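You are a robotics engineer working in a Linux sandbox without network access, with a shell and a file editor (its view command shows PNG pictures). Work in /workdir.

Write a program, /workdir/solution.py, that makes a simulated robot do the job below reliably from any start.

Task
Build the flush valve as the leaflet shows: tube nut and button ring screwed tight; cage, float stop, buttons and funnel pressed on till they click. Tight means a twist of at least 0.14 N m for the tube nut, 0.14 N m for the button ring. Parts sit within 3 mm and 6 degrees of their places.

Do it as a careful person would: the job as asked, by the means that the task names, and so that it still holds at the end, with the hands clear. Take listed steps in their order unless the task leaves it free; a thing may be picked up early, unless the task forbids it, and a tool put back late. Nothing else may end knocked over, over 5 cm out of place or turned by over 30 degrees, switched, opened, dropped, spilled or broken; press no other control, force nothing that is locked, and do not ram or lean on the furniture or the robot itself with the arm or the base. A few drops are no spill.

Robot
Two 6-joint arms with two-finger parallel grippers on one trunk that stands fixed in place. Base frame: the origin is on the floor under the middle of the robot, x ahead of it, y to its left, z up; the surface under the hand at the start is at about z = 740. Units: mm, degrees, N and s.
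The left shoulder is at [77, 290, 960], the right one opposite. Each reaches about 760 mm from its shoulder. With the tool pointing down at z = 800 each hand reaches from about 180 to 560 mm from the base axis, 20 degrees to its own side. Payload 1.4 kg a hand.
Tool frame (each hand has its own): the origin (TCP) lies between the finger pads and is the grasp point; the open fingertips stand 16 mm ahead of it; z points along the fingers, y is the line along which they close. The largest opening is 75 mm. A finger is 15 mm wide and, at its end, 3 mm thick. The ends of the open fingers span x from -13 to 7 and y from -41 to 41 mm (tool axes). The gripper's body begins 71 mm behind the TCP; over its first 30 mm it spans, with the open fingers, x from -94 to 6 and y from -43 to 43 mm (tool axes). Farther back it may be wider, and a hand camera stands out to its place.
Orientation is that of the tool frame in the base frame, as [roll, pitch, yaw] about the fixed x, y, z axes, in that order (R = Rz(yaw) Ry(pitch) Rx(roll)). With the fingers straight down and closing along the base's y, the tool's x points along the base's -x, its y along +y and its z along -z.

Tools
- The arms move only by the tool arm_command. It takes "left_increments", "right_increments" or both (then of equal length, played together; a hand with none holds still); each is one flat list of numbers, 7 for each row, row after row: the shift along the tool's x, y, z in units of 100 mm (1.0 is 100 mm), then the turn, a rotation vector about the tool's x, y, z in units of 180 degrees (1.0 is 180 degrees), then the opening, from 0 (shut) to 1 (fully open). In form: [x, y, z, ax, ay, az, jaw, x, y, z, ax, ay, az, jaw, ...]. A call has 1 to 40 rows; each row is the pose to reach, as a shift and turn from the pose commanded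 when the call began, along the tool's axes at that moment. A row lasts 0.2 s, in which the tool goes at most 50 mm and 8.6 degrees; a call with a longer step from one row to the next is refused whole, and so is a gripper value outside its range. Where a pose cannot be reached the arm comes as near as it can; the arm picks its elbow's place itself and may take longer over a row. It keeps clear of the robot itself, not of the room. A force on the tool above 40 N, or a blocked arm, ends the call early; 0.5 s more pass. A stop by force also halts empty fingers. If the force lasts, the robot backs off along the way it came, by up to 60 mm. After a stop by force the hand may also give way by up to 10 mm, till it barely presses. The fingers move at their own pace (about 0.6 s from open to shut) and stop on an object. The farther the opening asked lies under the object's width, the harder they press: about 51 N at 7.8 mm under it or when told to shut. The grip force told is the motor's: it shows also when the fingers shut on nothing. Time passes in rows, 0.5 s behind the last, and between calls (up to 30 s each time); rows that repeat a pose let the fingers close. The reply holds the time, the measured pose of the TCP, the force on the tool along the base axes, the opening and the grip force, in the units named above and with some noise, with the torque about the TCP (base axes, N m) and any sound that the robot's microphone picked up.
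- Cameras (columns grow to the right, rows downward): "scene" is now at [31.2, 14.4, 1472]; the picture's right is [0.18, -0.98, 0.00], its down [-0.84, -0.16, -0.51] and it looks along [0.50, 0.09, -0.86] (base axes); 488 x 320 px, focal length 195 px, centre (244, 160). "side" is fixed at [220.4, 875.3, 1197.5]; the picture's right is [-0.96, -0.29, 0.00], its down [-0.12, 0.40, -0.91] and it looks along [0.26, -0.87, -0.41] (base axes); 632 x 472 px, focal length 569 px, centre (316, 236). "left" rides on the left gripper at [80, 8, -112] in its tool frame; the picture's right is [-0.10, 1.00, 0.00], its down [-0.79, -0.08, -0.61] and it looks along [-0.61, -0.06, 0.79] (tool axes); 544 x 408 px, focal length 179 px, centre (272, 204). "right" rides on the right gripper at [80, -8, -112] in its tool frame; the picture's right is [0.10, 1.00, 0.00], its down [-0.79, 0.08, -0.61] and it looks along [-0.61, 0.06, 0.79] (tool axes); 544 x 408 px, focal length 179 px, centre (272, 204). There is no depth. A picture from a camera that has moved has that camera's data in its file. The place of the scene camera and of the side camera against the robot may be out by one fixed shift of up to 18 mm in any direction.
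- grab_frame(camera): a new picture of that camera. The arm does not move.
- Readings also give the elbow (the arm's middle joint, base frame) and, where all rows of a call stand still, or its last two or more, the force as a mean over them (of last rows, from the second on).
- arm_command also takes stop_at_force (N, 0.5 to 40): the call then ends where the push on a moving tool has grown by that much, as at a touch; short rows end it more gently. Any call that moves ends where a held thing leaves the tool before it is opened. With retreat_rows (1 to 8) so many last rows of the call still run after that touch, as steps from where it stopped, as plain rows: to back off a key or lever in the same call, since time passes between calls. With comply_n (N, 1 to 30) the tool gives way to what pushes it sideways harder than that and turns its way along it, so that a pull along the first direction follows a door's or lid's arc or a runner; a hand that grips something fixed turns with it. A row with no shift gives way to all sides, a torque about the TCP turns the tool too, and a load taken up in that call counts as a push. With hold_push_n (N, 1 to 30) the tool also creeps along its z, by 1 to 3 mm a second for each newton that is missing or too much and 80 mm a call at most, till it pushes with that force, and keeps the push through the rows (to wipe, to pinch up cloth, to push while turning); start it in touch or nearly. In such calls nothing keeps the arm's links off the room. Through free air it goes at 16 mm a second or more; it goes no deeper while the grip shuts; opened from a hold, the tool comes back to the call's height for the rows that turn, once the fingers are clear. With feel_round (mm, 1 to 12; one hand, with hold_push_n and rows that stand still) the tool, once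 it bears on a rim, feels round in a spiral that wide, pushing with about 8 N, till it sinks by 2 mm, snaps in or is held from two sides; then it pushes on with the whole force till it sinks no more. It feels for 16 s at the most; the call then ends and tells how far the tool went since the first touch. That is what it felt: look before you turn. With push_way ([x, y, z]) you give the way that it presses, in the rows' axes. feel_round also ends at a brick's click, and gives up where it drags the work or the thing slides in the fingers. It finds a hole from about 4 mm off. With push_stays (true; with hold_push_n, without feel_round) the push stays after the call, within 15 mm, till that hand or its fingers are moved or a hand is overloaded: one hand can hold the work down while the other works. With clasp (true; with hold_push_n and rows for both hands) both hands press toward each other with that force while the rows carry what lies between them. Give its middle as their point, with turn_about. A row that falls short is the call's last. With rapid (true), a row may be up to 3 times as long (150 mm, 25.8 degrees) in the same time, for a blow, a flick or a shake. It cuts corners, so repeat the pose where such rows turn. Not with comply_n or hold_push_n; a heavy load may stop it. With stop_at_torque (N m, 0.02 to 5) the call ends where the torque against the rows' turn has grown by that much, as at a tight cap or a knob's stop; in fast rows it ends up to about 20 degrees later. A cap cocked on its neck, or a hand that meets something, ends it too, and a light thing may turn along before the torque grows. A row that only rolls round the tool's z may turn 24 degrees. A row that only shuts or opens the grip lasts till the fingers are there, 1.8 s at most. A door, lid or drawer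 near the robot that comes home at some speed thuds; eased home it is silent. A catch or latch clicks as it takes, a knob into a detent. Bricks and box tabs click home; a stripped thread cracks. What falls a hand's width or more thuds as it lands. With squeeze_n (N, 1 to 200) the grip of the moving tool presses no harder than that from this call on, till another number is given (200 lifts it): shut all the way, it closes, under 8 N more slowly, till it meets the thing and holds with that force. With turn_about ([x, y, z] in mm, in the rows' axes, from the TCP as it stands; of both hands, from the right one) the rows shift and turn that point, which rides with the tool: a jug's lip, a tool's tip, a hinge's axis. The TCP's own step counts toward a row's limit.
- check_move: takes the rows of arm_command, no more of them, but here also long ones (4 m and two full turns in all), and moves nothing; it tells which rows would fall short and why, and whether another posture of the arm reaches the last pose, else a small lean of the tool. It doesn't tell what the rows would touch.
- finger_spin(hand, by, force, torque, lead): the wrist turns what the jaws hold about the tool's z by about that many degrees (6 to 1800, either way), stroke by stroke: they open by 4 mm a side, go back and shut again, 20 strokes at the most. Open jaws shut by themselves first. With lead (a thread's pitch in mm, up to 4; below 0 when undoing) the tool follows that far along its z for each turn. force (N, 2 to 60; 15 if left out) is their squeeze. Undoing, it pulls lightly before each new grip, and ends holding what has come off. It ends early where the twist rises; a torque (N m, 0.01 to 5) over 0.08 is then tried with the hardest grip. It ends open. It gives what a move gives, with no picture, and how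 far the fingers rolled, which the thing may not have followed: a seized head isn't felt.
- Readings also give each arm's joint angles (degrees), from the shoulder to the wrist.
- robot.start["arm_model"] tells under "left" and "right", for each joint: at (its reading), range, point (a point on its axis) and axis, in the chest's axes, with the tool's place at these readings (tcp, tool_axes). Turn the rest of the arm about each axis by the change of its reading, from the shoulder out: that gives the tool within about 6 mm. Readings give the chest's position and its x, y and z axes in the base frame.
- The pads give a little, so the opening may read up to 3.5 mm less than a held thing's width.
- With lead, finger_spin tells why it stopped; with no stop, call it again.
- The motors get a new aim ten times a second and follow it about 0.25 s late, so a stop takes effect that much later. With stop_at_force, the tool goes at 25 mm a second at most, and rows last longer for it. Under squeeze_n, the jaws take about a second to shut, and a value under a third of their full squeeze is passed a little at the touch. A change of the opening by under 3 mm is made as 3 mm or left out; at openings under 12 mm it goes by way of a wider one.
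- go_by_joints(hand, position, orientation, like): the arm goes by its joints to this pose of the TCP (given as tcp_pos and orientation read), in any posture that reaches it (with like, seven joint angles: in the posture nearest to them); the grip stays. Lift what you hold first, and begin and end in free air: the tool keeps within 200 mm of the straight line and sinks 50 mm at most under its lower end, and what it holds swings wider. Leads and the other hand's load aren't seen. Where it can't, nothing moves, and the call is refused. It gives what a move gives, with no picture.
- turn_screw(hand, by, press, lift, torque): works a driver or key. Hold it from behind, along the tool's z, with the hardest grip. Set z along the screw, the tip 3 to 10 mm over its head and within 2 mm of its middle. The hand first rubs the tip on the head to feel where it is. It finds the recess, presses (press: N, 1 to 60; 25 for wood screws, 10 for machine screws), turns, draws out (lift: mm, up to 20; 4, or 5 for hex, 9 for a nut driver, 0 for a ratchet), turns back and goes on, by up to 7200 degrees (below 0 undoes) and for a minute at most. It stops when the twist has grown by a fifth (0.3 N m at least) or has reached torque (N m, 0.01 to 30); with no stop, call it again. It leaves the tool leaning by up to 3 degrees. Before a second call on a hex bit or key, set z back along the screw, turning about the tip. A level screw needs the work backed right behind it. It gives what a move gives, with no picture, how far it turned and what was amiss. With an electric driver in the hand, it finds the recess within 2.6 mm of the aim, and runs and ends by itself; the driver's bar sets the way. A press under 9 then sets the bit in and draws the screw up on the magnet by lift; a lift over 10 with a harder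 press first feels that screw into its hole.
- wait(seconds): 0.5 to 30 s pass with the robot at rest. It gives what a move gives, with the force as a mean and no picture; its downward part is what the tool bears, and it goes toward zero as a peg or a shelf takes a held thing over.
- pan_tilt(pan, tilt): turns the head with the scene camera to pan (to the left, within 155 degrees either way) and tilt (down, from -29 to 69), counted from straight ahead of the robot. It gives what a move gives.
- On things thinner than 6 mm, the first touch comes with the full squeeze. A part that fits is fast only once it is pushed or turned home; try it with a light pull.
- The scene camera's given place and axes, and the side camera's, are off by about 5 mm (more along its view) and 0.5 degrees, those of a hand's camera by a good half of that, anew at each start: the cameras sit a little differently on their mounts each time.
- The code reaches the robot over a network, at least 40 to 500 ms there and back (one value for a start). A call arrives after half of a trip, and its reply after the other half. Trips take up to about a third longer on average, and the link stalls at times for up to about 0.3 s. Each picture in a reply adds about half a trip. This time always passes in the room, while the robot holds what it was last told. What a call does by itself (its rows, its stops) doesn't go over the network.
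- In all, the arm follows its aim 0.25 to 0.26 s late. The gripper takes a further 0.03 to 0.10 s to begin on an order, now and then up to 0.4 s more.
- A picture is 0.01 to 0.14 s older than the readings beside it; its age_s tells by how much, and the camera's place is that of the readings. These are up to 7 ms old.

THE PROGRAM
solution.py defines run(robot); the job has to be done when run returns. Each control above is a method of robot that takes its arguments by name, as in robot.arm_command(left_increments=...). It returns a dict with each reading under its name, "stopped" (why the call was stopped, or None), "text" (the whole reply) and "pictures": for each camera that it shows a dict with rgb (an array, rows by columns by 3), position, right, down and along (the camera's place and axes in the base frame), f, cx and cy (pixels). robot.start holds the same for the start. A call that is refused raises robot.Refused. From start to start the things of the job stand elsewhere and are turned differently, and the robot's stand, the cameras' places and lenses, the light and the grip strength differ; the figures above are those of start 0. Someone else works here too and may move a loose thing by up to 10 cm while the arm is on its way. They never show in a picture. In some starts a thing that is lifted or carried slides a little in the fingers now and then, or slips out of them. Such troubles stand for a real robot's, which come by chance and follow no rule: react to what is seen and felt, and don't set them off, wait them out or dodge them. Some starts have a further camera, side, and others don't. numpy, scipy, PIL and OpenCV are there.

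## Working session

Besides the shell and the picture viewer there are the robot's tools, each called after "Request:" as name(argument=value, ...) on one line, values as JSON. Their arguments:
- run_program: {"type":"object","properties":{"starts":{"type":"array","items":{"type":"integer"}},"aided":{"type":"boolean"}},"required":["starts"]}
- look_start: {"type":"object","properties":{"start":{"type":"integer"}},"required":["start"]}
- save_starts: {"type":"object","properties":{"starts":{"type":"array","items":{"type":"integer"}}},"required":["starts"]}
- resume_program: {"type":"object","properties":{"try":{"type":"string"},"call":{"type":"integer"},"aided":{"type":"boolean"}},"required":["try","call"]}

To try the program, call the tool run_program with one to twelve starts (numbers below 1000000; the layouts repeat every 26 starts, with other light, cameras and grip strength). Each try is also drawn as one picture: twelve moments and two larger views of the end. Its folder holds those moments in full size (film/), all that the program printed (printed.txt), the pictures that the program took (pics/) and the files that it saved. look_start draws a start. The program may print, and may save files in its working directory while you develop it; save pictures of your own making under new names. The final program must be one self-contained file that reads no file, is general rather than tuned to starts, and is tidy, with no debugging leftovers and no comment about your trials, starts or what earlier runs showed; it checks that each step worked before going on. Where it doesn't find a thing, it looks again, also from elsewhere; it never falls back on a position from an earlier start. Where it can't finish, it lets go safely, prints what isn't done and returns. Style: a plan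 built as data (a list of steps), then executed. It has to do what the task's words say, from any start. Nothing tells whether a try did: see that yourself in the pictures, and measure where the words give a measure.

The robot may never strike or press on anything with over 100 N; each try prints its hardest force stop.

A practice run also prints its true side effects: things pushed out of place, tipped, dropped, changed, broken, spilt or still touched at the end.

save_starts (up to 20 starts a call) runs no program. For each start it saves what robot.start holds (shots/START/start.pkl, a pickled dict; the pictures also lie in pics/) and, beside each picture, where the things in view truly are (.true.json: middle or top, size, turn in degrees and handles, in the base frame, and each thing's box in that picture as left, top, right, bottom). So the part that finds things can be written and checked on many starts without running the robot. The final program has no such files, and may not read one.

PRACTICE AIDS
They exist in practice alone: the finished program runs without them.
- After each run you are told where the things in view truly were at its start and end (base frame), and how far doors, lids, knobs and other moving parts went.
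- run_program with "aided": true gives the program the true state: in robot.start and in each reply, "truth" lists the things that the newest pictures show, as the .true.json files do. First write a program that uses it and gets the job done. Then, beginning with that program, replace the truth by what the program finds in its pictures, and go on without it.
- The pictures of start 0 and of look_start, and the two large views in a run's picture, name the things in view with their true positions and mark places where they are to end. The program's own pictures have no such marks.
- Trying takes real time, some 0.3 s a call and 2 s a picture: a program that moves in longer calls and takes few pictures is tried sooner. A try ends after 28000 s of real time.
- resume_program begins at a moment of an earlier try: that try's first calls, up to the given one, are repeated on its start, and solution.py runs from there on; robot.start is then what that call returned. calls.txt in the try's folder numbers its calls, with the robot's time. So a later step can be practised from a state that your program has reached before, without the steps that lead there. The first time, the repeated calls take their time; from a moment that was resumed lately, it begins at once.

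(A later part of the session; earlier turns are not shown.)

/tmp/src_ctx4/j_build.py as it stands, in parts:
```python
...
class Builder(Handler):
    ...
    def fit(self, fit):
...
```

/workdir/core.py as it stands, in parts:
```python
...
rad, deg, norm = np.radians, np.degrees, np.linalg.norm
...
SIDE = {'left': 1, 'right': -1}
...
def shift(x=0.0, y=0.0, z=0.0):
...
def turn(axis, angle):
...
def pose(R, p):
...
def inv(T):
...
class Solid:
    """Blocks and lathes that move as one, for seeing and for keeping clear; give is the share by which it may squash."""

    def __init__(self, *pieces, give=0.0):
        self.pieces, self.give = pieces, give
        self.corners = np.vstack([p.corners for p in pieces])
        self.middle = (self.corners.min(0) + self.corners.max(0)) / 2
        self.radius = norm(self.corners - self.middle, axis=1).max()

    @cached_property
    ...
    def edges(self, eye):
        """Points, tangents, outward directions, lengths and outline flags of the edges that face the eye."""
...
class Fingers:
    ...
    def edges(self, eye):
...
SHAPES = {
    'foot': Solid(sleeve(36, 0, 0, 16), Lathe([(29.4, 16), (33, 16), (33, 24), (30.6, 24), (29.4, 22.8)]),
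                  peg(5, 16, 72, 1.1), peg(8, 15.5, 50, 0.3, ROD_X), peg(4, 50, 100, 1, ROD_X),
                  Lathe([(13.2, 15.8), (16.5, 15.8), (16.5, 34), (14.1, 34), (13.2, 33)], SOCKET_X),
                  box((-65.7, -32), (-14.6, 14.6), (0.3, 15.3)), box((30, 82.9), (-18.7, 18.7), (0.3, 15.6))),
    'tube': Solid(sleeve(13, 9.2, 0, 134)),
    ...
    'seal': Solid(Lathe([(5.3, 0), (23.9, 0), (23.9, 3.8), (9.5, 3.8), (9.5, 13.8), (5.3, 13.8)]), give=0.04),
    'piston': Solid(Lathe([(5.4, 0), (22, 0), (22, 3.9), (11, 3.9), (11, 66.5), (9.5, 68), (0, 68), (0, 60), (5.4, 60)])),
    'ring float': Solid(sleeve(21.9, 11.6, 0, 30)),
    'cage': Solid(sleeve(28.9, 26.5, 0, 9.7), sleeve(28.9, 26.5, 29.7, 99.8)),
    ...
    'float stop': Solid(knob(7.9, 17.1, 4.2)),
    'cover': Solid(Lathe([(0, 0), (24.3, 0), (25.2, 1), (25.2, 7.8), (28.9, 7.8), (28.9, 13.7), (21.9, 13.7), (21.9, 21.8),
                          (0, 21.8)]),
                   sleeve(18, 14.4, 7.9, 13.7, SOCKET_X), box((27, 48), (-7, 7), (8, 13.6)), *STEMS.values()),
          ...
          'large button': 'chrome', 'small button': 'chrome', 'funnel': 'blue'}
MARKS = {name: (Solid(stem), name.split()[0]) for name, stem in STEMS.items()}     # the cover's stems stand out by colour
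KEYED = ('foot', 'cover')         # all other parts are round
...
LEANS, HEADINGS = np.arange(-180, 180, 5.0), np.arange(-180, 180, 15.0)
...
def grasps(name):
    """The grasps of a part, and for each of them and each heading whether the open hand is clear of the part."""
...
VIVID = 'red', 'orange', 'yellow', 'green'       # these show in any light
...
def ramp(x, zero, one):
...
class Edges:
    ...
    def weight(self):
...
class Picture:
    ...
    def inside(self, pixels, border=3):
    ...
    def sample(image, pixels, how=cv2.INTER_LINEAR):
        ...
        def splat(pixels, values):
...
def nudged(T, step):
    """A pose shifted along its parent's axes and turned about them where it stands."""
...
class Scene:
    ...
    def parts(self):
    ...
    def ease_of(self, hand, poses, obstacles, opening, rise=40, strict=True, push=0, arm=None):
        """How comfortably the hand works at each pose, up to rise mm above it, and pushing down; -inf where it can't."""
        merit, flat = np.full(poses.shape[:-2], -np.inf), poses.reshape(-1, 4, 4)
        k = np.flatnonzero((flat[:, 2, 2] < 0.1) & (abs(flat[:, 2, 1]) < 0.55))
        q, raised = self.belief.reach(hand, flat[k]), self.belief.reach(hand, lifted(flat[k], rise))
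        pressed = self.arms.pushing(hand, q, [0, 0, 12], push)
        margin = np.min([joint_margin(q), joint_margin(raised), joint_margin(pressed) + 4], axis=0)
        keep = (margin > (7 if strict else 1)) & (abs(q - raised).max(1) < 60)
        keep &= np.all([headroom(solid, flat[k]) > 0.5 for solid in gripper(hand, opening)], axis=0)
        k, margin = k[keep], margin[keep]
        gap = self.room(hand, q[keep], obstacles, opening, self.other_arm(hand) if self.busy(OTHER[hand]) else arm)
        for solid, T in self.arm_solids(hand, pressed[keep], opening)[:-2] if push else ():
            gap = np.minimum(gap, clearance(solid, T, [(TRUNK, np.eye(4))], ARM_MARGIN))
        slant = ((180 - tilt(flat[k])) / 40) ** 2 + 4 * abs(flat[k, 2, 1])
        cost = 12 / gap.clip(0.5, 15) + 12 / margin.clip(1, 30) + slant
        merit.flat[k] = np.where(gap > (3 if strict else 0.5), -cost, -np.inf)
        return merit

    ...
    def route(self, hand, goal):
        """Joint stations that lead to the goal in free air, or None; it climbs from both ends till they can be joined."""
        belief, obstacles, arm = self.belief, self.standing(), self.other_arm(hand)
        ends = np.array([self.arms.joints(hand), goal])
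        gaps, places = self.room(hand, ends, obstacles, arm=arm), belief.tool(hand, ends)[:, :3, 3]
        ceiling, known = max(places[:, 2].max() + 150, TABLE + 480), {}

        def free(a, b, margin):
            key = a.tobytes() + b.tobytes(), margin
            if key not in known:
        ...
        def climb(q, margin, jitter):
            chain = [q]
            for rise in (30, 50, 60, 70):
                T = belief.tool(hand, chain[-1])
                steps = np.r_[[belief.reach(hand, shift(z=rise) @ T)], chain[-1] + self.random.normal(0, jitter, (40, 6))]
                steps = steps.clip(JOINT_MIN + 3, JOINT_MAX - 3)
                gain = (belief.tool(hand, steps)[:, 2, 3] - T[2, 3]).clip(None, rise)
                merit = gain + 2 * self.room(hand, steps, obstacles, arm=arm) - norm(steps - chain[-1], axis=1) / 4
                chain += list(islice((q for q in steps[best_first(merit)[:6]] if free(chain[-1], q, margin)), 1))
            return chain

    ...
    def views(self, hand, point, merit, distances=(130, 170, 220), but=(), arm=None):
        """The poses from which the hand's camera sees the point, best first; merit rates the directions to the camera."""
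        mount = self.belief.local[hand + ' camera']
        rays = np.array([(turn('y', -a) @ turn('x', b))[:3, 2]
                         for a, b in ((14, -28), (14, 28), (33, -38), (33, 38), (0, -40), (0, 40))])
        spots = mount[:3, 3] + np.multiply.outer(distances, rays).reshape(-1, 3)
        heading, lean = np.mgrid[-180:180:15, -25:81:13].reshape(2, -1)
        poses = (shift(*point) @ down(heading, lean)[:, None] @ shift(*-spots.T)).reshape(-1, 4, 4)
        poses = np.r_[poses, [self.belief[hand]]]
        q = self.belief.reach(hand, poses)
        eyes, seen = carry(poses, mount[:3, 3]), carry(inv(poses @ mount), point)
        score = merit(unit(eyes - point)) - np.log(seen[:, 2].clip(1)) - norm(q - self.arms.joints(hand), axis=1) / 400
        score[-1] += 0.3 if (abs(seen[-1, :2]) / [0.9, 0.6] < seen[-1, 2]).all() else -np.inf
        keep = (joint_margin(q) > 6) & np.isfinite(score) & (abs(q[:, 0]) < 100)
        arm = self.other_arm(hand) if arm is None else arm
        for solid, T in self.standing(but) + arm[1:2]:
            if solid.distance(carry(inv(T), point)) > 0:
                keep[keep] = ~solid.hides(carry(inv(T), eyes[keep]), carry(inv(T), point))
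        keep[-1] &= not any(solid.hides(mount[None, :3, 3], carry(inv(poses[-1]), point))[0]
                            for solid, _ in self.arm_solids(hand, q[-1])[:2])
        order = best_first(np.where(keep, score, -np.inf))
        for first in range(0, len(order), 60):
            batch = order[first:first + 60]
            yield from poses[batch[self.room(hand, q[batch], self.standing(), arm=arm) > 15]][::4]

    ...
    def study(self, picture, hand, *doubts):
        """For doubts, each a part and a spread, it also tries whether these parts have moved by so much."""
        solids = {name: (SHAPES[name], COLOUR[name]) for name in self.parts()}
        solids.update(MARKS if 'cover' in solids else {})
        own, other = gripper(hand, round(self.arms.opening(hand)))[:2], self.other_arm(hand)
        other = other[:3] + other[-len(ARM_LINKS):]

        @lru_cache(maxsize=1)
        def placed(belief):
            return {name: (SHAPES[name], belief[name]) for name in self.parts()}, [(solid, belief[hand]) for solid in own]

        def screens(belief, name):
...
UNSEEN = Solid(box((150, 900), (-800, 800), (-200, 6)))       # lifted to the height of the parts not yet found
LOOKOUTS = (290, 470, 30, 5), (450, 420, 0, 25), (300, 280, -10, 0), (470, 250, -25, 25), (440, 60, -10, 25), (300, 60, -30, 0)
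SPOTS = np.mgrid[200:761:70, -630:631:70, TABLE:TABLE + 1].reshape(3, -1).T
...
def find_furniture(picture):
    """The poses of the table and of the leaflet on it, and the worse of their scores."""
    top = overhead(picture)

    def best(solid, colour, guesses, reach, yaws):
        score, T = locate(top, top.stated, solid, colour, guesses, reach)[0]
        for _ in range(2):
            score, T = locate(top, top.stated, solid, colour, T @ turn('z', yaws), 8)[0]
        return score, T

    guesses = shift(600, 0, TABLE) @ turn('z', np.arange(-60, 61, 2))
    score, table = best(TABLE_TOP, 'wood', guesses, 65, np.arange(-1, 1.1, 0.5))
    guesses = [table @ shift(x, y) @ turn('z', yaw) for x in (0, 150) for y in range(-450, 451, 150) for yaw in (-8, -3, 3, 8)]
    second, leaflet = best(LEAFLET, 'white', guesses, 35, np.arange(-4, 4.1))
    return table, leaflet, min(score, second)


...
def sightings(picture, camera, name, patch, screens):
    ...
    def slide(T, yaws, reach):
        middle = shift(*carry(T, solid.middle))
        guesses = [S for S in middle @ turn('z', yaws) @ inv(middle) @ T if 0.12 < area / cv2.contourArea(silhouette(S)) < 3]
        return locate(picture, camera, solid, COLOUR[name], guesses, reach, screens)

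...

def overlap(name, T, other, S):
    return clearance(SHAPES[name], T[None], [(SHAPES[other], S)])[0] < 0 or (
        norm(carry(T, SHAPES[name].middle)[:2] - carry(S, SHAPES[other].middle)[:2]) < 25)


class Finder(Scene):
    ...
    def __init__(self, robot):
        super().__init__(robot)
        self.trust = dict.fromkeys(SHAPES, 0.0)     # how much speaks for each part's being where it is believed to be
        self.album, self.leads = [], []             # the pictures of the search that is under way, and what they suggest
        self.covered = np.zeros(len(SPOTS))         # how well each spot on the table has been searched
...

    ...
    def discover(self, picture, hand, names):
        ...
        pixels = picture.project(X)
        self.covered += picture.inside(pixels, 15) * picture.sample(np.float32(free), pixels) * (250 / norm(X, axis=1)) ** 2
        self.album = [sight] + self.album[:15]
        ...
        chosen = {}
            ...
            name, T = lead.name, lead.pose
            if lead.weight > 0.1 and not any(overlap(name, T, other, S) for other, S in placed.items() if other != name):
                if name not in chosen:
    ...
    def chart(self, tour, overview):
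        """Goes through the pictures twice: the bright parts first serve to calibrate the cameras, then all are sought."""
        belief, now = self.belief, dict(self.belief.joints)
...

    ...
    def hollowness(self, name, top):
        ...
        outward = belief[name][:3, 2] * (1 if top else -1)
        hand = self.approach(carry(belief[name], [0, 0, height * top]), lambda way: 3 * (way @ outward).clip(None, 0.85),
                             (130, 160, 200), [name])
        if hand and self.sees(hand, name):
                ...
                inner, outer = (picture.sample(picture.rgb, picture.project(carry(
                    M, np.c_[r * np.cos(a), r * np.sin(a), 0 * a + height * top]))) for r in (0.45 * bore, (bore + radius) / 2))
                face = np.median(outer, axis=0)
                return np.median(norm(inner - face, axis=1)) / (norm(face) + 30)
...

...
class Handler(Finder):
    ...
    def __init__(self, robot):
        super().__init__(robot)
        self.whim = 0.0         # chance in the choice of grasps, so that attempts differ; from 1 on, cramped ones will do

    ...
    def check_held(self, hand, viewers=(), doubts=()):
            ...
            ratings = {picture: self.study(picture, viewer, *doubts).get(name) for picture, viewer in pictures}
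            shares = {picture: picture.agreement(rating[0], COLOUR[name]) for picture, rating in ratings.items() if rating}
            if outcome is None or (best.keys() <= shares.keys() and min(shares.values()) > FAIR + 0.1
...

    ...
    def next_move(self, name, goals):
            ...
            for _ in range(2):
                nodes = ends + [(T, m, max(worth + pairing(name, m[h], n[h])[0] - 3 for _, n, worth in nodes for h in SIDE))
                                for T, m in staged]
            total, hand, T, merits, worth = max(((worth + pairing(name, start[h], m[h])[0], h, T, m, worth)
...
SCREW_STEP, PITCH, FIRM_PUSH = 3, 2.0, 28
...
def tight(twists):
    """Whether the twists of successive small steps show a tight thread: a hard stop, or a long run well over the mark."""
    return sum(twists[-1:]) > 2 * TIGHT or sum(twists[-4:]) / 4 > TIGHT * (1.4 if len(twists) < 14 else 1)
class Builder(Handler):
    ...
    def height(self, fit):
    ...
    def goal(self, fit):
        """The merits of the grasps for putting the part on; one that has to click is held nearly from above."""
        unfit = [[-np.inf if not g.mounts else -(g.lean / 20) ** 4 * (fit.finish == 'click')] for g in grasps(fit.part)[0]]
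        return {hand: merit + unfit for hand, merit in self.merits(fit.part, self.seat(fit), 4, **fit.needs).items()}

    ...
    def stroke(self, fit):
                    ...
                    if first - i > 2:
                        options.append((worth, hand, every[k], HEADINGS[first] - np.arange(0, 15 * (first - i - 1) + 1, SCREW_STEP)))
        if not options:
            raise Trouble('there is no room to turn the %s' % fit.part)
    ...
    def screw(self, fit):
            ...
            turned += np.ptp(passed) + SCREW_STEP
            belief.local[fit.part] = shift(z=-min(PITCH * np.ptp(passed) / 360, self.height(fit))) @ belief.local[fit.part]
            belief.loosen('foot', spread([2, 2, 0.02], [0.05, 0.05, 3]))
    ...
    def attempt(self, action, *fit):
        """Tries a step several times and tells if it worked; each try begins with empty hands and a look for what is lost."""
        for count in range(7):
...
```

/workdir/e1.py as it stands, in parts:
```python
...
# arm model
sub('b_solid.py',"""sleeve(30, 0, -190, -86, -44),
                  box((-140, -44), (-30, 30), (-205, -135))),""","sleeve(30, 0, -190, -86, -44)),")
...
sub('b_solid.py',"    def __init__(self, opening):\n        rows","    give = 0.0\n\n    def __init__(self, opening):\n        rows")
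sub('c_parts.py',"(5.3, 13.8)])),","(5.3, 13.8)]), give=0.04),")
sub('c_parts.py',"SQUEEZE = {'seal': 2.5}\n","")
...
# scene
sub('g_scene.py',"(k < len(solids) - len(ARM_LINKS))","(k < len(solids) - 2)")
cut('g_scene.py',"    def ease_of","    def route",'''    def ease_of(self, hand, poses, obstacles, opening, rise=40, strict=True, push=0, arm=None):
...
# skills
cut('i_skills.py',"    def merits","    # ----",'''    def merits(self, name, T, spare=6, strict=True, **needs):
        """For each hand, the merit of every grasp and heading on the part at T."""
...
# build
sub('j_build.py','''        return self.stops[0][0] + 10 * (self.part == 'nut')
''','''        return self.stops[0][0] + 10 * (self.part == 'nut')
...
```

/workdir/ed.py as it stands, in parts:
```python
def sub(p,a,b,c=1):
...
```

```bash
cd /workdir && cat src/d_picture.py src/e_belief.py
```

```text
# ---------------------------------------------------------------- pictures

HUES = {'red': (2, 12, 0.5), 'orange': (23, 11, 0.66), 'yellow': (48, 13, 0.62), 'green': (125, 40, 0.35),
        'blue': (220, 25, 0.5)}
VIVID = 'red', 'orange', 'yellow', 'green'       # these show in any light
WOOD = np.array([1.0, 0.83, 0.58])


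def ramp(x, zero, one):
    return np.clip((x - zero) / (one - zero), 0, 1)


@dataclass
class Edges:
    """The visible edges of a solid: points in its own frame, pixels, outward normals and lengths in the picture."""
    points: np.ndarray
    pixels: np.ndarray
    normals: np.ndarray
    length: np.ndarray
    outline: np.ndarray
    seen: float

    @property
    def size(self):
        return np.ptp(self.pixels, axis=0).max()

    @property
    def weight(self):
        return self.length * np.where(self.outline, 1, 0.5)


class Picture:
    def __init__(self, shot):
        self.focal, self.centre = shot['f'], np.array([shot['cx'], shot['cy']]) - 0.5
        self.rgb = shot['rgb'].astype(np.float32)
        self.extent = np.array(self.rgb.shape[1::-1])
        axes = Rotation.from_matrix(np.array([shot['right'], shot['down'], shot['along']]).T)
        self.stated = pose(axes.as_matrix(), shot['position'])
        self.tints = {}

    def project(self, X):
        return X[..., :2] / X[..., 2:].clip(1) * self.focal + self.centre

    def on_level(self, camera, pixels, z):
        """Where the rays through the pixels come down to the height z."""
        flat = (np.asarray(pixels) - self.centre) / self.focal
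        ray = flat @ camera[:3, :2].T + camera[:3, 2]
        return camera[:3, 3] + ray * (z - camera[2, 3]) / ray[..., 2:].clip(None, -0.01)

    def inside(self, pixels, border=3):
        return ((pixels > border) & (pixels < self.extent - 1 - border)).all(-1)

    @staticmethod
    def sample(image, pixels, how=cv2.INTER_LINEAR):
        grid = pixels.astype(np.float32).reshape(len(pixels), -1, 2)
        values = cv2.remap(image, grid, None, how, borderMode=cv2.BORDER_REPLICATE)
        return values.reshape(pixels.shape[:-1] + image.shape[2:])

    @cached_property
    def smooth(self):
        return cv2.GaussianBlur(self.rgb, (0, 0), 0.7)

    @cached_property
    def grain(self):
        """The direction of the edge at each pixel as a doubled angle, of length 1 where the edge is clear."""
        gx, gy = (cv2.Sobel(self.smooth, -1, *order, scale=1 / 8) for order in ((1, 0), (0, 1)))
        xx, yy, xy = (cv2.transform(a * b, np.ones((1, 3))) for a, b in ((gx, gx), (gy, gy), (gx, gy)))
        return np.dstack([xx - yy, 2 * xy]) / (xx + yy + 25)[..., None]

    @cached_property
    def hsv(self):
        """Hue, saturation and value, with the colour cast taken out by the look of the table."""
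        h, s, v = cv2.split(cv2.cvtColor(self.smooth[::4, ::4] / 255, cv2.COLOR_RGB2HSV))
        x, y, _ = self.on_level(self.stated, np.mgrid[:self.extent[0]:4, :self.extent[1]:4].T, TABLE).transpose(2, 0, 1)
        wood = (abs(h - 40) < 25) & (s > 0.14) & (s < 0.65) & (v > 0.22) & (v < 0.97) & (abs(x - 450) < 180) & (abs(y) < 600)
        table = np.median(self.smooth[::4, ::4][wood], axis=0) if wood.mean() > 0.01 else 170 * WOOD
        return cv2.split(cv2.cvtColor(self.smooth * np.float32(WOOD / table), cv2.COLOR_RGB2HSV))

    @cached_property
    def oddness(self):
        """How unlike the table round it each pixel is, from 0 to 1."""
        small = self.smooth[::4, ::4].astype(np.uint8)
        around = cv2.resize(cv2.medianBlur(small, 13), tuple(self.extent)).astype(np.float32)
        ratio = cv2.log((self.smooth + 10) / (around + 10))
        hue = cv2.magnitude(ratio[..., 0] - ratio[..., 1], ratio[..., 2] - ratio[..., 1])
        light = ratio[..., 1] - cv2.GaussianBlur(ratio[..., 1], (0, 0), 3)
        return np.maximum(ramp(hue, 0.05, 0.14), ramp(abs(light), 0.06, 0.2))

    def tint(self, colour):
        """How well each pixel fits a colour, from 0 to 1."""
        if colour not in self.tints:
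            h, s, v = self.hsv
            if colour in HUES:
                hue, width, vivid = HUES[colour]
                fit = ramp(abs(wrap(h - hue)), width + 3, width - 3) * ramp(s, vivid - 0.06, vivid + 0.06)
                fit *= ramp(v, 0.1, 0.2)
            elif colour in ('black', 'dark'):
                fit = ramp(v, 0.45, 0.25) if colour == 'black' else ramp(v, 0.8, 0.55)
            elif colour == 'white':
                fit = ramp(s, 0.32, 0.2) * ramp(v, 0.45, 0.7)
            elif colour == 'grey':
                fit = np.maximum(ramp(s, 0.3, 0.18), (abs(h - 215) < 40) & (s < 0.45)) * ramp(v, 0.12, 0.22)
            elif colour == 'wood':
                fit = ramp(abs(h - 36), 18, 12) * ramp(s, 0.24, 0.34) * ramp(s, 0.68, 0.6)
            else:
                fit = self.oddness * (1 - cv2.dilate(np.max([self.tint(hue) for hue in HUES], axis=0), np.ones((3, 3))))
            self.tints[colour] = fit.astype(np.float32)
        return self.tints[colour]

    def edges(self, camera, solid, T, screens=()):
        """The edges of a solid at T that it doesn't hide itself and that are clear of the screens (solids with poses)."""
        M, eye = inv(camera) @ T, carry(inv(T), camera[:3, 3])
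        points, tangents, outward, length, outline = solid.edges(eye)
        X = carry(M, points)
        pixels = self.project(X)
        lifted = points + 0.1 * outward + unit(eye - points)
        free = ~solid.hides(lifted, eye)
        keep = free & (X[:, 2] > 20) & self.inside(pixels)
        along, out = (100 * (self.project(X + 0.01 * v @ M[:3, :3].T) - pixels) for v in (tangents, outward))
        normals = unit(along)[:, ::-1] * [1, -1]
        normals *= np.where((normals * out).sum(1) < 0, -1, 1)[:, None]
        beside = 2.5 * X[:, 2:] / self.focal * normals @ M[:2, :3]
        probes = (lifted + 2 * unit(eye - points))[:, None] + np.stack([beside, -beside], 1)
        for screen, S in screens:
            if keep.any():
                hidden = screen.hides(carry(inv(S) @ T, probes[keep].reshape(-1, 3)), carry(inv(S), camera[:3, 3]))
                keep[keep] = ~hidden.reshape(-1, 2).any(1)
        if keep.sum() < 10:
            return None
        return Edges(points[keep], pixels[keep], normals[keep], (length * norm(along, axis=1))[keep], outline[keep],
                     length[keep].sum() / length[free].sum())

    def scores(self, edges, colour, reach):
        """How well the edges and the colour within them fit at each shift of up to reach pixels."""
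        low, high = np.floor(edges.pixels.min(0)).astype(int) - 4, np.ceil(edges.pixels.max(0)).astype(int) + 5
        width, height = high - low
        (nx, ny), weight = edges.normals.T, edges.weight / edges.weight.sum()
        rim = weight * edges.outline / max(weight @ edges.outline, 1e-6) * 0.6

        def splat(pixels, values):
            corner, image = np.floor(pixels).astype(int), 0
            for step in ((0, 0), (0, 1), (1, 0), (1, 1)):
                x, y = (corner + step - low).T
                image += np.bincount(y * width + x, values * (1 - abs(pixels - corner - step)).prod(1), width * height)
            return image.reshape(height, width)

        def window(image):
            return cv2.warpAffine(image, np.float32([[1, 0, reach - low[0]], [0, 1, reach - low[1]]]),
                                  (width + 2 * reach, height + 2 * reach), flags=cv2.INTER_NEAREST)

        kernel = np.dstack([splat(edges.pixels, weight * (nx * nx - ny * ny)), splat(edges.pixels, weight * 2 * nx * ny),
                            splat(edges.pixels - 1.3 * edges.normals, rim) - splat(edges.pixels + 2 * edges.normals, rim)])
        return cv2.matchTemplate(np.dstack([window(self.grain), window(self.tint(colour))]),
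                                 kernel.astype(np.float32), cv2.TM_CCORR)

    def match(self, edges, spread):
        """For each edge point, how far out the likeliest step in colour lies, and how strong it is."""
        reach = np.ceil(min(2.5 * np.max(spread), 9)) + 1
        steps = np.arange(-reach, reach + 0.1, 0.5)
        line = edges.pixels[:, None] + edges.normals[:, None] * steps[:, None]
        aside = (edges.normals[:, ::-1] * [1, -1])[:, None]
        values = sum(self.sample(self.rgb, line + k * aside, cv2.INTER_CUBIC) for k in (-0.8, 0, 0.8)) / 3
        slope, steps = norm(values[:, 2:] - values[:, :-2], axis=2), steps[2:-2]
        before, here, after = slope[:, :-2], slope[:, 1:-1], slope[:, 2:]
        merit = ((here >= before) & (here > after) & (here > 5)) * np.sqrt(here)
        merit = merit * np.exp(-0.5 * (steps / np.reshape(spread, (-1, 1))) ** 2)
        best = np.arange(len(merit)), merit.argmax(1)
        a, b, c = before[best], here[best], after[best]
        found = merit[best] > 0
        return found * (steps[best[1]] + 0.25 * (a - c) / np.minimum(a - 2 * b + c, -1e-6)), found * b

    def gain(self, M, points, normals):
        """Pixels along the normals for each small move of the solid, which stands at M before the camera."""
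        X = carry(M, points)
        g = np.c_[normals, -(normals * X[:, :2]).sum(1) / X[:, 2]] * self.focal / X[:, 2:] @ M[:3, :3]
        return np.c_[g, np.cross(points, g)]

    def agreement(self, edges, colour):
        """The share of the edges that the picture bears out; less if the colour is wrong, more for faint chrome."""
        offset, strength = self.match(edges, 1.0)
        (nx, ny), grain = edges.normals.T, self.sample(self.grain, edges.pixels)
        aligned = grain[:, 0] * (nx * nx - ny * ny) + grain[:, 1] * 2 * nx * ny > 0.5 * norm(grain, axis=1)
        hit = (strength > 0) * aligned * ramp(abs(offset), 1.3, 0.5)
        tinted = np.average(self.sample(self.tint(colour), edges.pixels - 1.3 * edges.normals),
                            weights=edges.length * (edges.outline + 1e-3))
        trust = ramp(tinted, -0.1, 0.25) if colour in VIVID else min(1, 0.6 + tinted) * (1.2 if colour == 'chrome' else 1)
        return np.average(hit, weights=edges.weight) * trust


# ---------------------------------------------------------------- what is known, and how surely

def spread(mm, degrees):
    return np.r_[np.broadcast_to(mm, 3), rad(np.broadcast_to(degrees, 3))]


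# An arm's errors: joint offsets, their drift with posture, the joints' give under the hand's weight, the shoulder's pose.
OFFSET, DRIFT, GIVE, BASE = (slice(6 * k, 6 * k + 6) for k in range(4))
ARM_SPREAD = np.r_[1.2, 1.2, 1.2, 4, 4, 4, 0.15, 0.2, 0.2, 0.3, 0.3, 0.3, 0, 0.3, 0.3, 0.6, 0.6, 0.6, spread(10, 0.6)]
ARM_USUAL = np.r_[np.zeros(12), 0, 0.05, 0.05, 0.4, 0.5, 0, spread(0, [0, -0.7, 0])]
HAND_MASS_CENTRE = np.array([-44, 0, -110.0])
FAIR = 0.35       # the share of its edges that a picture must bear out for a solid to count as seen


def weight_levers(points, axes, tool):
    return np.cross(axes, carry(tool, HAND_MASS_CENTRE)[..., None, :] - points)[..., 2] / -100


def nudged(T, step):
    """A pose shifted along its parent's axes and turned about them where it stands."""
    return pose(Rotation.from_rotvec(step[3:]).as_matrix() @ T[:3, :3], T[:3, 3] + step[:3])


def own_axes(T):
    """Turns such a step into the pose's own axes."""
    return np.kron(np.eye(2), T[:3, :3].T)


class Belief:
    """An iterated Kalman filter over both arms' errors and a tree of poses: cameras, parts and their parents."""

    def __init__(self, names):
        self.slot, size = {}, 0
        for name in (*SIDE, *names):
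            width = len(ARM_SPREAD) if name in SIDE else 6
            self.slot[name], size = slice(size, size + width), size + width
        self.cov = np.zeros((size, size))
        self.errors, self.joints, self.local, self.parent = {}, {}, {}, {}
        for hand in SIDE:
            self.errors[hand] = ARM_USUAL
            self.cov[self.slot[hand], self.slot[hand]] = np.diag(ARM_SPREAD ** 2)

    def __contains__(self, name):
        return name in self.local

    def read(self, hand, q):
        """Takes new joint readings; the drift fades and is renewed as the joints move."""
        moved = abs(q - self.joints.get(hand, q))
        self.joints[hand] = q
        keep = np.exp(-(moved.sum() / 300 + 0.15 * np.tanh(moved.max() / 2) ** 2))
        rows = np.arange(len(self.cov))[self.slot[hand]][DRIFT]
        self.errors[hand] = np.array(self.errors[hand])
        self.errors[hand][DRIFT] *= keep
        self.cov[rows] *= keep
        self.cov[:, rows] *= keep
        self.cov[rows, rows] += (1 - keep ** 2) * ARM_SPREAD[DRIFT] ** 2

    def base(self, hand):
        return shift(*shoulder(hand)) @ exp(self.errors[hand][BASE]) @ shift(*-shoulder(hand))

    def bend(self, hand, q):
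        e = self.errors[hand]
        return e[OFFSET] + e[DRIFT] + e[GIVE] * weight_levers(*joint_screws(hand, q))

    def tool(self, hand, q):
        """Where the tool truly is at these readings."""
        return self.base(hand) @ links(hand, q + self.bend(hand, q))[-1]

    def reach(self, hand, T):
        """The readings at which the tool truly is at T."""
        q = joints_for(hand, inv(self.base(hand)) @ T)
        return q - self.bend(hand, q - self.errors[hand][OFFSET])

    def frame(self, name):
        """A pose in the base frame, and how its small moves in its own axes hang on the state."""
        if name in SIDE:
            q = self.joints[name]
            points, axes, T = joint_screws(name, q + self.bend(name, q))
            turns = adjoint(inv(T)) @ rad(np.c_[np.cross(points, axes), axes].T)
            J = np.zeros((6, len(self.cov)))
            J[:, self.slot[name]] = np.c_[turns, turns, turns * weight_levers(points, axes, T),
                                          adjoint(inv(T) @ shift(*shoulder(name))) @ own_axes(self.base(name))]
            return self.base(name) @ T, J
        if name is None:
            return np.eye(4), np.zeros((6, len(self.cov)))
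        T, J = self.frame(self.parent[name])
        J = adjoint(inv(self.local[name])) @ J
        J[:, self.slot[name]] += own_axes(self.local[name])
        return T @ self.local[name], J

    def __getitem__(self, name):
        if name in SIDE:
            return self.tool(name, self.joints[name])
        return np.eye(4) if name is None else self[self.parent[name]] @ self.local[name]

    def relative(self, seen_from, name):
        """The pose of name in the frame of an earlier frame() result, with its Jacobian."""
        (C, JC), (T, J) = seen_from, self.frame(name)
        return inv(C) @ T, J - adjoint(inv(T) @ C) @ JC

    def put(self, name, parent, local, sigma, axes=None):
        """Starts afresh with a pose in the parent's frame."""
        self.parent[name], self.local[name] = parent, local
        self.cov[self.slot[name]] = self.cov[:, self.slot[name]] = 0
        self.loosen(name, sigma, axes)

    def loosen(self, name, sigma, axes=None):
        """Allows for an unseen move, given along the axes of a frame that is told in the parent's (default: these)."""
        A = np.eye(6) if axes is None else adjoint(shift(*-self.local[name][:3, 3]) @ axes)
        self.cov[self.slot[name], self.slot[name]] += A * sigma ** 2 @ A.T

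    def unsettle(self, hand):
        """Allows for an arm's being further off than usual, as when a joint has fallen through its play."""
        rows = np.arange(len(self.cov))[self.slot[hand]][DRIFT]
        self.cov[rows, rows] += (4 * ARM_SPREAD[DRIFT]) ** 2

    def attach(self, name, parent):
        """Hangs a pose on another parent without changing what is known."""
        local, J = self.relative(self.frame(parent), name)
        J = own_axes(local).T @ J
        self.cov[self.slot[name]] = J @ self.cov
        self.cov[:, self.slot[name]] = self.cov @ J.T
        self.parent[name], self.local[name] = parent, local

    def pin(self, name, misfit, sigma):
        """Takes in that misfit(pose in the parent's frame) is zero within sigma."""
        local, sigma = self.local[name], np.asarray(sigma, float)
        H = np.zeros((len(sigma), len(self.cov)))
        H[:, self.slot[name]] = np.transpose([misfit(nudged(local, 1e-4 * e)) - misfit(local) for e in np.eye(6)]) / 1e-4
        self.become(self.updated(H / sigma[:, None], -misfit(local) / sigma)[0])

    def become(self, other):
        vars(self).update(vars(other))

    def forget(self, name):
        del self.local[name], self.parent[name]
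        self.cov[self.slot[name]] = self.cov[:, self.slot[name]] = 0

    def copy(self):
        twin = copy(self)
        for key in ('cov', 'errors', 'joints', 'local', 'parent'):
            setattr(twin, key, getattr(self, key).copy())
        return twin

    def updated(self, H, z):
        """The belief after measurements z = H dx + unit noise, and the step dx to it."""
        PH = self.cov @ H.T
        K = np.linalg.solve(H @ PH + np.eye(len(z)), PH.T).T
        dx, new = K @ z, self.copy()
        new.cov = self.cov - K @ PH.T
        new.cov = (new.cov + new.cov.T) / 2
        new.errors = {hand: e + dx[self.slot[hand]] for hand, e in self.errors.items()}
        new.local = {name: nudged(T, dx[self.slot[name]]) for name, T in self.local.items()}
        return new, dx


def edge_evidence(picture, M, give, edges, targets, weight, scale):
    """Boils the matched edges of one solid down to six rows of unit noise; edges may all seem a little out or aside."""
    miss = ((targets - picture.project(carry(M, edges.points))) * edges.normals).sum(1)
    J = picture.gain(M, edges.points, edges.normals)
    J = np.c_[J, 0.25 * edges.outline, 0.12 * edges.normals, give * J[:, [0, 0, 1, 1]] * edges.points[:, [0, 1, 0, 1]]]
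    weight = weight / (1 + (miss / scale) ** 2)
    weight = weight / (1 + weight.sum() / 80) / 0.35 ** 2
    A, b = J.T * weight @ J, J.T * weight @ miss
    nuisance = A[:6, 6:] @ np.linalg.inv(A[6:, 6:] + np.eye(7))
    power, axes = np.linalg.eigh(A[:6, :6] - nuisance @ A[6:, :6])
    root = np.sqrt(power.clip(1e-6))
    return root[:, None] * axes.T, axes.T @ (b[:6] - nuisance @ b[6:]) / root


def peaks(scores, count):
    """The highest local maxima of a map of shifts, as pairs of score and shift."""
    y, x = np.nonzero(scores >= cv2.dilate(scores, np.ones((5, 5), np.uint8)))
    return [(scores[y[k], x[k]], np.array([x[k], y[k]]) - len(scores) // 2) for k in np.argsort(-scores[y, x])[:count]]


def consistent_shifts(candidates, cov):
    """The likeliest choice among candidates (index, gain, shift), given the joint covariance of all shifts."""
    best, best_total = {}, 0
    for seed in sorted(candidates, key=lambda c: -c[1])[:6]:
        mean, C, chosen, total, left = np.zeros(len(cov)), cov, {}, 0, [seed]
        while left:
            rated = []
            for k, gain, offset in left:
                at = slice(2 * k, 2 * k + 2)
                miss = offset - mean[at]
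                surprise = miss @ np.linalg.solve(C[at, at], miss)
                rated.append((gain - surprise / 2 if surprise < 20 else -1, k, at, miss, offset))
            gain, k, at, miss, offset = max(rated, key=lambda r: r[0])
            if gain <= 0:
                break
            K = C[:, at] @ np.linalg.inv(C[at, at])
            mean, C, chosen[k], total = mean + K @ miss, C - K @ C[at], offset, total + gain
            left = [c for c in candidates if c[0] not in chosen]
        if total > best_total:
            best, best_total = chosen, total
    return best


def align(prior, picture, camera, solids, screens):
    """Fits the belief to the edges of the solids (name: solid and colour); screens(belief, name) may hide them.

    Returns the new belief and, for each solid in view, its edges and how well the picture bears them out.
    """
    def edges_of(belief, names):
        C = belief[camera]
        found = {name: picture.edges(C, solids[name][0], belief[name], screens(belief, name)) for name in names}
        return {name: edges for name, edges in found.items() if edges and edges.size > 5}

    in_view, eye = edges_of(prior, solids), prior.frame(camera)
    names, rows, slack, candidates = list(in_view), [], [], []
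    for k, (name, edges) in enumerate(in_view.items()):
        M, J = prior.relative(eye, name)
        rows.append(picture.gain(M, np.tile(edges.points.mean(0), (2, 1)), np.eye(2)) @ J)
        slack += [1.2 + 0.015 * edges.size] * 2
        reach = int(min(3.5 * np.sqrt(np.diag(rows[k] @ prior.cov @ rows[k].T).max()) + 4, 60))
        candidates += [(k, 25 * (score - 0.2), offset)
                       for score, offset in peaks(picture.scores(edges, solids[name][1], reach), 4) if score > 0.2]
    chosen = {}
    if candidates:
        H, slack = np.vstack(rows), np.array(slack)
        chosen = consistent_shifts(candidates, H @ prior.cov @ H.T + np.diag(slack ** 2))
    rating = {name: (edges, 0.0) for name, edges in in_view.items()}
    while chosen:
        pick = np.ravel([(2 * k, 2 * k + 1) for k in chosen])
        belief, dx = prior.updated(H[pick] / slack[pick, None], np.ravel(list(chosen.values())) / slack[pick])
        doubt = belief.cov
        for shrink in (1.0, 0.5, 0.0):
            matched, eye = {}, belief.frame(camera)
            for name, edges in edges_of(belief, [names[k] for k in chosen]).items():
                M, J = belief.relative(eye, name)
                G = picture.gain(M, edges.points, edges.normals)
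                sigma = np.hypot(0.8, shrink * np.sqrt((G @ (J @ doubt @ J.T) * G).sum(1)))
                offset, strength = picture.match(edges, sigma)
                weight = edges.weight / edges.length.clip(2) * strength / (strength + 15)
                weight *= 0.4 if solids[name][1] == 'chrome' else 1
                matched[name] = edges, edges.pixels + offset[:, None] * edges.normals, weight, 0.6 * sigma
            for _ in range(2 * bool(matched)):
                eye, blocks = belief.frame(camera), []
                for name, evidence in matched.items():
                    M, J = belief.relative(eye, name)
                    A, z = edge_evidence(picture, M, solids[name][0].give, *evidence)
                    blocks.append(np.c_[A @ J, z + A @ J @ dx])
                blocks = np.vstack(blocks)
                belief, dx = prior.updated(blocks[:, :-1], blocks[:, -1])
        for name, edges in edges_of(belief, matched).items():
            rating[name] = edges, picture.agreement(edges, solids[name][1])
        good = {k: offset for k, offset in chosen.items() if rating[names[k]][1] > FAIR}
        if len(good) == len(chosen):
            return belief, rating
        chosen = good
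    return prior, rating


def mean_share(ratings):
    """How well a picture bears out several solids together."""
    return np.average([share for _, share in ratings], weights=[edges.weight.sum() for edges, _ in ratings]) if ratings else 0
```

```bash
cd /workdir && cp core.py /tmp/core_before.py && cp -r src src_bak12 && sed -n 196,198p src/b_solid.py && python3 - <<'E'
from ed import *
S=[
('b_solid.py','"""Blocks and lathes that move as one, for seeing and for keeping clear; give is the share by which it may squash."""','"""Blocks and lathes that move as one, to be seen and kept clear of; give is the share by which it squashes."""'),
('c_parts.py',"(11, 66.5), (9.5, 68), (0, 68), (0, 60), (5.4, 60)])),","(11, 66.5), (9.5, 68), (0, 68), (0, 60),\n                           (5.4, 60)])),"),
('c_parts.py',"(21.9, 13.7), (21.9, 21.8),\n                          (0, 21.8)]),","(21.9, 13.7),\n                          (21.9, 21.8), (0, 21.8)]),"),
('c_parts.py',"     # the cover's stems stand out by colour","     # these stand out by their colour"),
('d_picture.py',"wood = (abs(h - 40) < 25) & (s > 0.14) & (s < 0.65) & (v > 0.22) & (v < 0.97) & (abs(x - 450) < 180) & (abs(y) < 600)","wood = ((abs(h - 40) < 25) & (s > 0.14) & (s < 0.65) & (v > 0.22) & (v < 0.97)\n                & (abs(x - 450) < 180) & (abs(y) < 600))"),
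('d_picture.py',"The edges of a solid at T that it doesn't hide itself and that are clear of the screens (solids with poses).","The edges of a solid at T that neither it nor the screens (solids with poses) hide."),
('d_picture.py','''        kernel = np.dstack([splat(edges.pixels, weight * (nx * nx - ny * ny)), splat(edges.pixels, weight * 2 * nx * ny),
                            splat(edges.pixels - 1.3 * edges.normals, rim) - splat(edges.pixels + 2 * edges.normals, rim)])''','''        kernel = np.dstack([splat(edges.pixels, weight * (nx * nx - ny * ny)),
                            splat(edges.pixels, weight * 2 * nx * ny),
                            splat(edges.pixels - 1.3 * edges.normals, rim)
                            - splat(edges.pixels + 2 * edges.normals, rim)])'''),
('d_picture.py',"trust = ramp(tinted, -0.1, 0.25) if colour in VIVID else min(1, 0.6 + tinted) * (1.2 if colour == 'chrome' else 1)","trust = (ramp(tinted, -0.1, 0.25) if colour in VIVID\n                 else min(1, 0.6 + tinted) * (1.2 if colour == 'chrome' else 1))"),
('e_belief.py',"# An arm's errors: joint offsets, their drift with posture, the joints' give under the hand's weight, the shoulder's pose.","# An arm's errors: joint offsets, their drift with posture, the joints' give under weight, the shoulder's pose."),
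('e_belief.py',"np.transpose([misfit(nudged(local, 1e-4 * e)) - misfit(local) for e in np.eye(6)]) / 1e-4","np.transpose([misfit(nudged(local, 1e-4 * e)) - misfit(local)\n                                              for e in np.eye(6)]) / 1e-4"),
('e_belief.py',"    return np.average([share for _, share in ratings], weights=[edges.weight.sum() for edges, _ in ratings]) if ratings else 0","    return np.average([share for _, share in ratings],\n                      weights=[edges.weight.sum() for edges, _ in ratings]) if ratings else 0"),
('g_scene.py',"How comfortably the hand works at each pose, up to rise mm above it, and pushing down; -inf where it can't.","How well the hand works at each pose, up to rise mm above it, and pushing down; -inf where it can't."),
('g_scene.py',"Joint stations that lead to the goal in free air, or None; it climbs from both ends till they can be joined.","Joint stations that lead to the goal in free air, or None; it climbs from both ends till they join."),
('g_scene.py',"shift(z=rise) @ T)], chain[-1] + self","shift(z=rise) @ T)],\n                              chain[-1] + self"),
('g_scene.py',"The poses from which the hand's camera sees the point, best first; merit rates the directions to the camera.","The poses from which the hand's camera sees the point, best first; merit rates the ways to the camera."),
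('g_scene.py',"return {name: (SHAPES[name], belief[name]) for name in self.parts()}, [(solid, belief[hand]) for solid in own]","return ({name: (SHAPES[name], belief[name]) for name in self.parts()},\n                    [(solid, belief[hand]) for solid in own])"),
('h_find.py',"LOOKOUTS = (290, 470, 30, 5), (450, 420, 0, 25), (300, 280, -10, 0), (470, 250, -25, 25), (440, 60, -10, 25), (300, 60, -30, 0)","LOOKOUTS = ((290, 470, 30, 5), (450, 420, 0, 25), (300, 280, -10, 0),       # x, y, heading and lean of the left hand\n            (470, 250, -25, 25), (440, 60, -10, 25), (300, 60, -30, 0))"),
('h_find.py',"@ turn('z', yaw) for x in (0, 150)","@ turn('z', yaw)\n               for x in (0, 150)"),
('h_find.py',"@ inv(middle) @ T if 0.12 < area","@ inv(middle) @ T\n                   if 0.12 < area"),
('h_find.py',"# the pictures of the search that is under way, and what they suggest","# the pictures of the present search, and what they suggest"),
('h_find.py',"self.covered += picture.inside(pixels, 15) * picture.sample(np.float32(free), pixels) * (250 / norm(X, axis=1)) ** 2","self.covered += (picture.inside(pixels, 15) * picture.sample(np.float32(free), pixels)\n                         * (250 / norm(X, axis=1)) ** 2)"),
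('h_find.py',"overlap(name, T, other, S) for other, S in placed.items() if other != name):","overlap(name, T, other, S)\n                                             for other, S in placed.items() if other != name):"),
('h_find.py',"Goes through the pictures twice: the bright parts first serve to calibrate the cameras, then all are sought.","Goes through the pictures twice: first the bright parts calibrate the cameras, then all are sought."),
('h_find.py',"height * top]), lambda way: 3 * (way @ outward).clip(None, 0.85),\n                             (130, 160, 200), [name])","height * top]),\n                             lambda way: 3 * (way @ outward).clip(None, 0.85), (130, 160, 200), [name])"),
('h_find.py',"0 * a + height * top]))) for r in (0.45 * bore, (bore + radius) / 2))","0 * a + height * top])))\n                    for r in (0.45 * bore, (bore + radius) / 2))"),
('i_skills.py',"self.whim = 0.0         # chance in the choice of grasps, so that attempts differ; from 1 on, cramped ones will do","self.whim = 0.0     # chance in the choice of grasps, so that attempts differ; from 1 on, cramped ones will do"),
('i_skills.py',"COLOUR[name]) for picture, rating in ratings.items() if rating}","COLOUR[name])\n                      for picture, rating in ratings.items() if rating}"),
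('i_skills.py',"[0] - 3 for _, n, worth in nodes for h in SIDE))\n                                for T, m in staged]","[0] - 3\n                                           for _, n, worth in nodes for h in SIDE)) for T, m in staged]"),
('j_build.py',"Whether the twists of successive small steps show a tight thread: a hard stop, or a long run well over the mark.","Whether the twists of successive small steps show a tight thread: a hard stop, or a long run over the mark."),
('j_build.py',"(fit.finish == 'click')] for g in grasps(fit.part)[0]]","(fit.finish == 'click')]\n                 for g in grasps(fit.part)[0]]"),
('j_build.py',"options.append((worth, hand, every[k], HEADINGS[first]","options.append((worth, hand, every[k],\n                                        HEADINGS[first]"),
('j_build.py',"belief.local[fit.part] = shift(z=-min(PITCH * np.ptp(passed) / 360, self.height(fit))) @ belief.local[fit.part]","belief.local[fit.part] = (shift(z=-min(PITCH * np.ptp(passed) / 360, self.height(fit)))\n                                      @ belief.local[fit.part])"),
('j_build.py',"Tries a step several times and tells if it worked; each try begins with empty hands and a look for what is lost.","Tries a step till it works, and tells if it did; each time it empties the hands and looks for lost parts."),
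]
for f,a,b in S: sub(f,a,b)
E
sed -n 100,256p src/b_solid.py
```

```text
    LINE = np.array([(-43.95, 1.98, -30), (-15.04, 0.07, 2.39), (-0.78, 0.08, 16), (7.42, 1.77, 16), (6.56, 7.8, -12.79),
                     (7.05, 15.79, -33)])

                rows += [np.r_[self.at[:2], start + side * (t + 0.5) / count, normal, sign, norm(side) / count]
                         for t in range(count) for sign in (-1, 1)]
        return np.reshape(rows, (-1, 8))

    def skin(self, step):
        return np.vstack([self.circle(*(start + side * t), int(7 * start[0] / step) + 6)[0]
                          for start, side in zip(self.profile, self.side)
                          for t in np.linspace(0, 1, int(norm(side) / step) + 1, endpoint=False)])


class Solid:
    """Blocks and lathes that move as one, to be seen and kept clear of; give is the share by which it squashes."""

    def __init__(self, *pieces, give=0.0):
        self.pieces, self.give = pieces, give
        self.corners = np.vstack([p.corners for p in pieces])
        self.middle = (self.corners.min(0) + self.corners.max(0)) / 2
        self.radius = norm(self.corners - self.middle, axis=1).max()

    @cached_property
    def creases(self):
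        return np.vstack([p.creases() for p in self.pieces])

    @cached_property
    def flanks(self):
        return np.vstack([np.zeros((0, 8))] + [p.flanks() for p in self.pieces if isinstance(p, Lathe)])

    @cached_property
    def skin(self):
        """Points on the surface, about 7 mm apart."""
        P = np.vstack([p.skin(7.0) for p in self.pieces])
        P = P[self.distance(P) > -1.5]
        return P[np.sort(np.unique((P / 6).round(), axis=0, return_index=True)[1])]

    @cached_property
    def extremes(self):
        P = np.vstack([p.corners if isinstance(p, Block) else p.creases()[:, :3] for p in self.pieces])
        return P[ConvexHull(P).vertices]

    @cached_property
    def clusters(self):
        """The skin in equal groups, with a ball round each."""
        groups = [np.vstack([self.skin] + [p.corners for p in self.pieces if isinstance(p, Block)])]
        while len(groups[0]) > 30:
            ordered = [g[g[:, np.ptp(g, axis=0).argmax()].argsort()] for g in groups]
            groups = [half for g in ordered for half in (g[:(len(g) + 1) // 2], g[len(g) // 2:])]
        groups = np.array(groups)
        centres = (groups.min(1) + groups.max(1)) / 2
        return groups, centres, norm(groups - centres[:, None], axis=2).max(1)

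    def distance(self, P):
        return np.min([p.distance(P) for p in self.pieces], axis=0)

    def hides(self, P, eye):
        D = eye - P
        t = np.clip(((self.middle - P) * D).sum(1) / (D * D).sum(1), 0, 1)
        hidden = norm(P + t[:, None] * D - self.middle, axis=1) < self.radius
        if hidden.any():
            P, D = P[hidden], D[hidden]
            hidden[hidden] = np.any([p.hides(P, D) for p in self.pieces], axis=0)
        return hidden

    def edges(self, eye):
        """Points, tangents, outward directions, lengths and outline flags of the edges that face the eye."""
        E = self.creases
        view = unit(eye - E[:, :3])
        facing = np.sort([(E[:, 6:9] * view).sum(1), (E[:, 9:12] * view).sum(1)], axis=0)
        x, y, r, z, nr, nz, sign, length = self.flanks.T
        k = (r - nz / nr * (eye[2] - z)) / np.hypot(eye[0] - x, eye[1] - y).clip(1e-6)
        a = np.arctan2(eye[1] - y, eye[0] - x) + sign * np.arccos(k.clip(-1, 1))
        c, s = np.cos(a), np.sin(a)
        keep = np.r_[np.where(E[:, 13] > 0, facing[1], facing[0]) > 0.02, abs(k) < 0.98]
        return [column[keep] for column in (
            np.r_[E[:, :3], np.c_[x + r * c, y + r * s, z]],
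            np.r_[E[:, 3:6], np.c_[-nz * c, -nz * s, nr]],
            np.r_[unit(E[:, 6:9] + E[:, 9:12]), np.c_[nr * c, nr * s, nz]],
            np.r_[E[:, 12], length],
            np.r_[facing[0] <= 0.02, np.ones(len(k), bool)])]


def box(x, y, z):
    return Block([(a, b, c) for a in x for b in y for c in z])


def sleeve(radius, bore, low, high, x=0.0):
    return Lathe([(bore, low), (radius, low), (radius, high), (bore, high)], x)


# ---------------------------------------------------------------- the robot's shape

FINGER = (((7.3, 16, 2.4), (-2, 16, 2.4), (-13, 6, 4.3), (-30, -12.8, 7.8), (7, -12.8, 7.8)),
          ((7, -12.8, 7.8), (-30, -12.8, 7.8), (-66, -47, 22), (7, -47, 22)))


class Fingers:
    """The outline of both fingers as the hand's own camera sees it; it tells how the camera sits on its mount."""
    LINE = np.array([(-43.95, 1.98, -30), (-15.04, 0.07, 2.39), (-0.78, 0.08, 16), (7.42, 1.77, 16), (6.56, 7.8, -12.79),
                     (7.05, 15.79, -33)])

    give = 0.0

    def __init__(self, opening):
        rows = [np.r_[a + (b - a) * (k + 0.5) / count + [0, opening / 2, 0], unit(b - a), outward, norm(b - a) / count]
                for a, b, count, outward in zip(self.LINE, self.LINE[1:], (14, 5, 2, 8, 12),
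                                                ((0, -1, 0), (0, -1, 0), (1, 0, 1), (0, 1, 0), (0, 1, 0)))
                for k in range(count)]
        self.rows = np.vstack([rows, rows * np.r_[np.tile([1, -1, 1], 3), 1]])

    def edges(self, eye):
        return self.rows[:, :3], self.rows[:, 3:6], self.rows[:, 6:9], self.rows[:, 9], self.rows[:, 9] > 0

    def hides(self, P, eye):
        return np.zeros(len(P), bool)


def finger_blocks(opening, corners):
    return [Block([(x, s * (opening / 2 + y), z) for x, z, thick in corners for y in (0, thick)]) for s in (-1, 1)]


@lru_cache(maxsize=None)
def gripper(hand, opening):
    """The fingertips, the rest of the gripper, and the camera on its stalk."""
    y, half = 8 * SIDE[hand], opening / 2 + 23
    return (Solid(*finger_blocks(opening, FINGER[0])),
            Solid(*finger_blocks(opening, FINGER[1]), box((-92, 8), (-half, half), (-60, -45)),
                  box((-94, 8), (-46, 46), (-86, -58)), sleeve(30, 0, -190, -86, -44)),
            Solid(box((-20, 75), (-10, 10), (-128, -112)), box((70, 99), (y - 13, y + 13), (-135, -105))))


MITTEN = Solid(Block([(x, s * (37.5 + thick), z) for x, z, thick in FINGER[0] + FINGER[1] for s in (-1, 1)]))
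ARM_LINKS = ((3, Solid(box((-34, 34), (-38, 38), (-75, 32)), box((0, 90), (-33, 33), (-108, -38)))),
             (2, Solid(Block([(x, y, z + h) for x, z in ((0, 60), (275, 60)) for y in (-38, 38) for h in (-38, 36)]))),
             (1, Solid(box((-46, 46), (-52, 52), (-40, 315)))))
TRUNK = Solid(box((-300, 165), (-390, 390), (700, 895)), box((-80, 40), (-50, 50), (895, 1500)),
              *(box((5, 115), (y - 55, y + 55), (895, 1000)) for y in (-300, 300)))
FAR, ARM_MARGIN = 30.0, 18.0


def clearance(solid, poses, obstacles, margin=0):
    """For each pose, the gap between the solid and the obstacles (pairs of solid and pose) less a margin, up to FAR."""
    groups, centres, radii = solid.clusters
    gaps, centres = np.full(len(poses), FAR + margin), carry(poses, centres)
    for obstacle, T in obstacles:
        k, g = np.nonzero(norm(centres - carry(T, obstacle.middle), axis=2) - radii < obstacle.radius + FAR + margin)
        if len(k):
            near = obstacle.distance(carry(inv(T), centres[k, g])) - radii[g] < gaps[k]
            k, g, M = k[near], g[near], inv(T) @ poses
            for i in range(0, len(k), 2000):
                a, b = k[i:i + 2000], g[i:i + 2000]
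                np.minimum.at(gaps, a, obstacle.distance(carry(M[a], groups[b])).min(1))
    return gaps - margin


def headroom(solid, poses):
    """How far the solid's lowest point is above the table."""
    lowest = poses[..., 2, 3] + (poses[..., 2, :3] @ solid.extremes.T).min(-1)
    return lowest - TABLE
```

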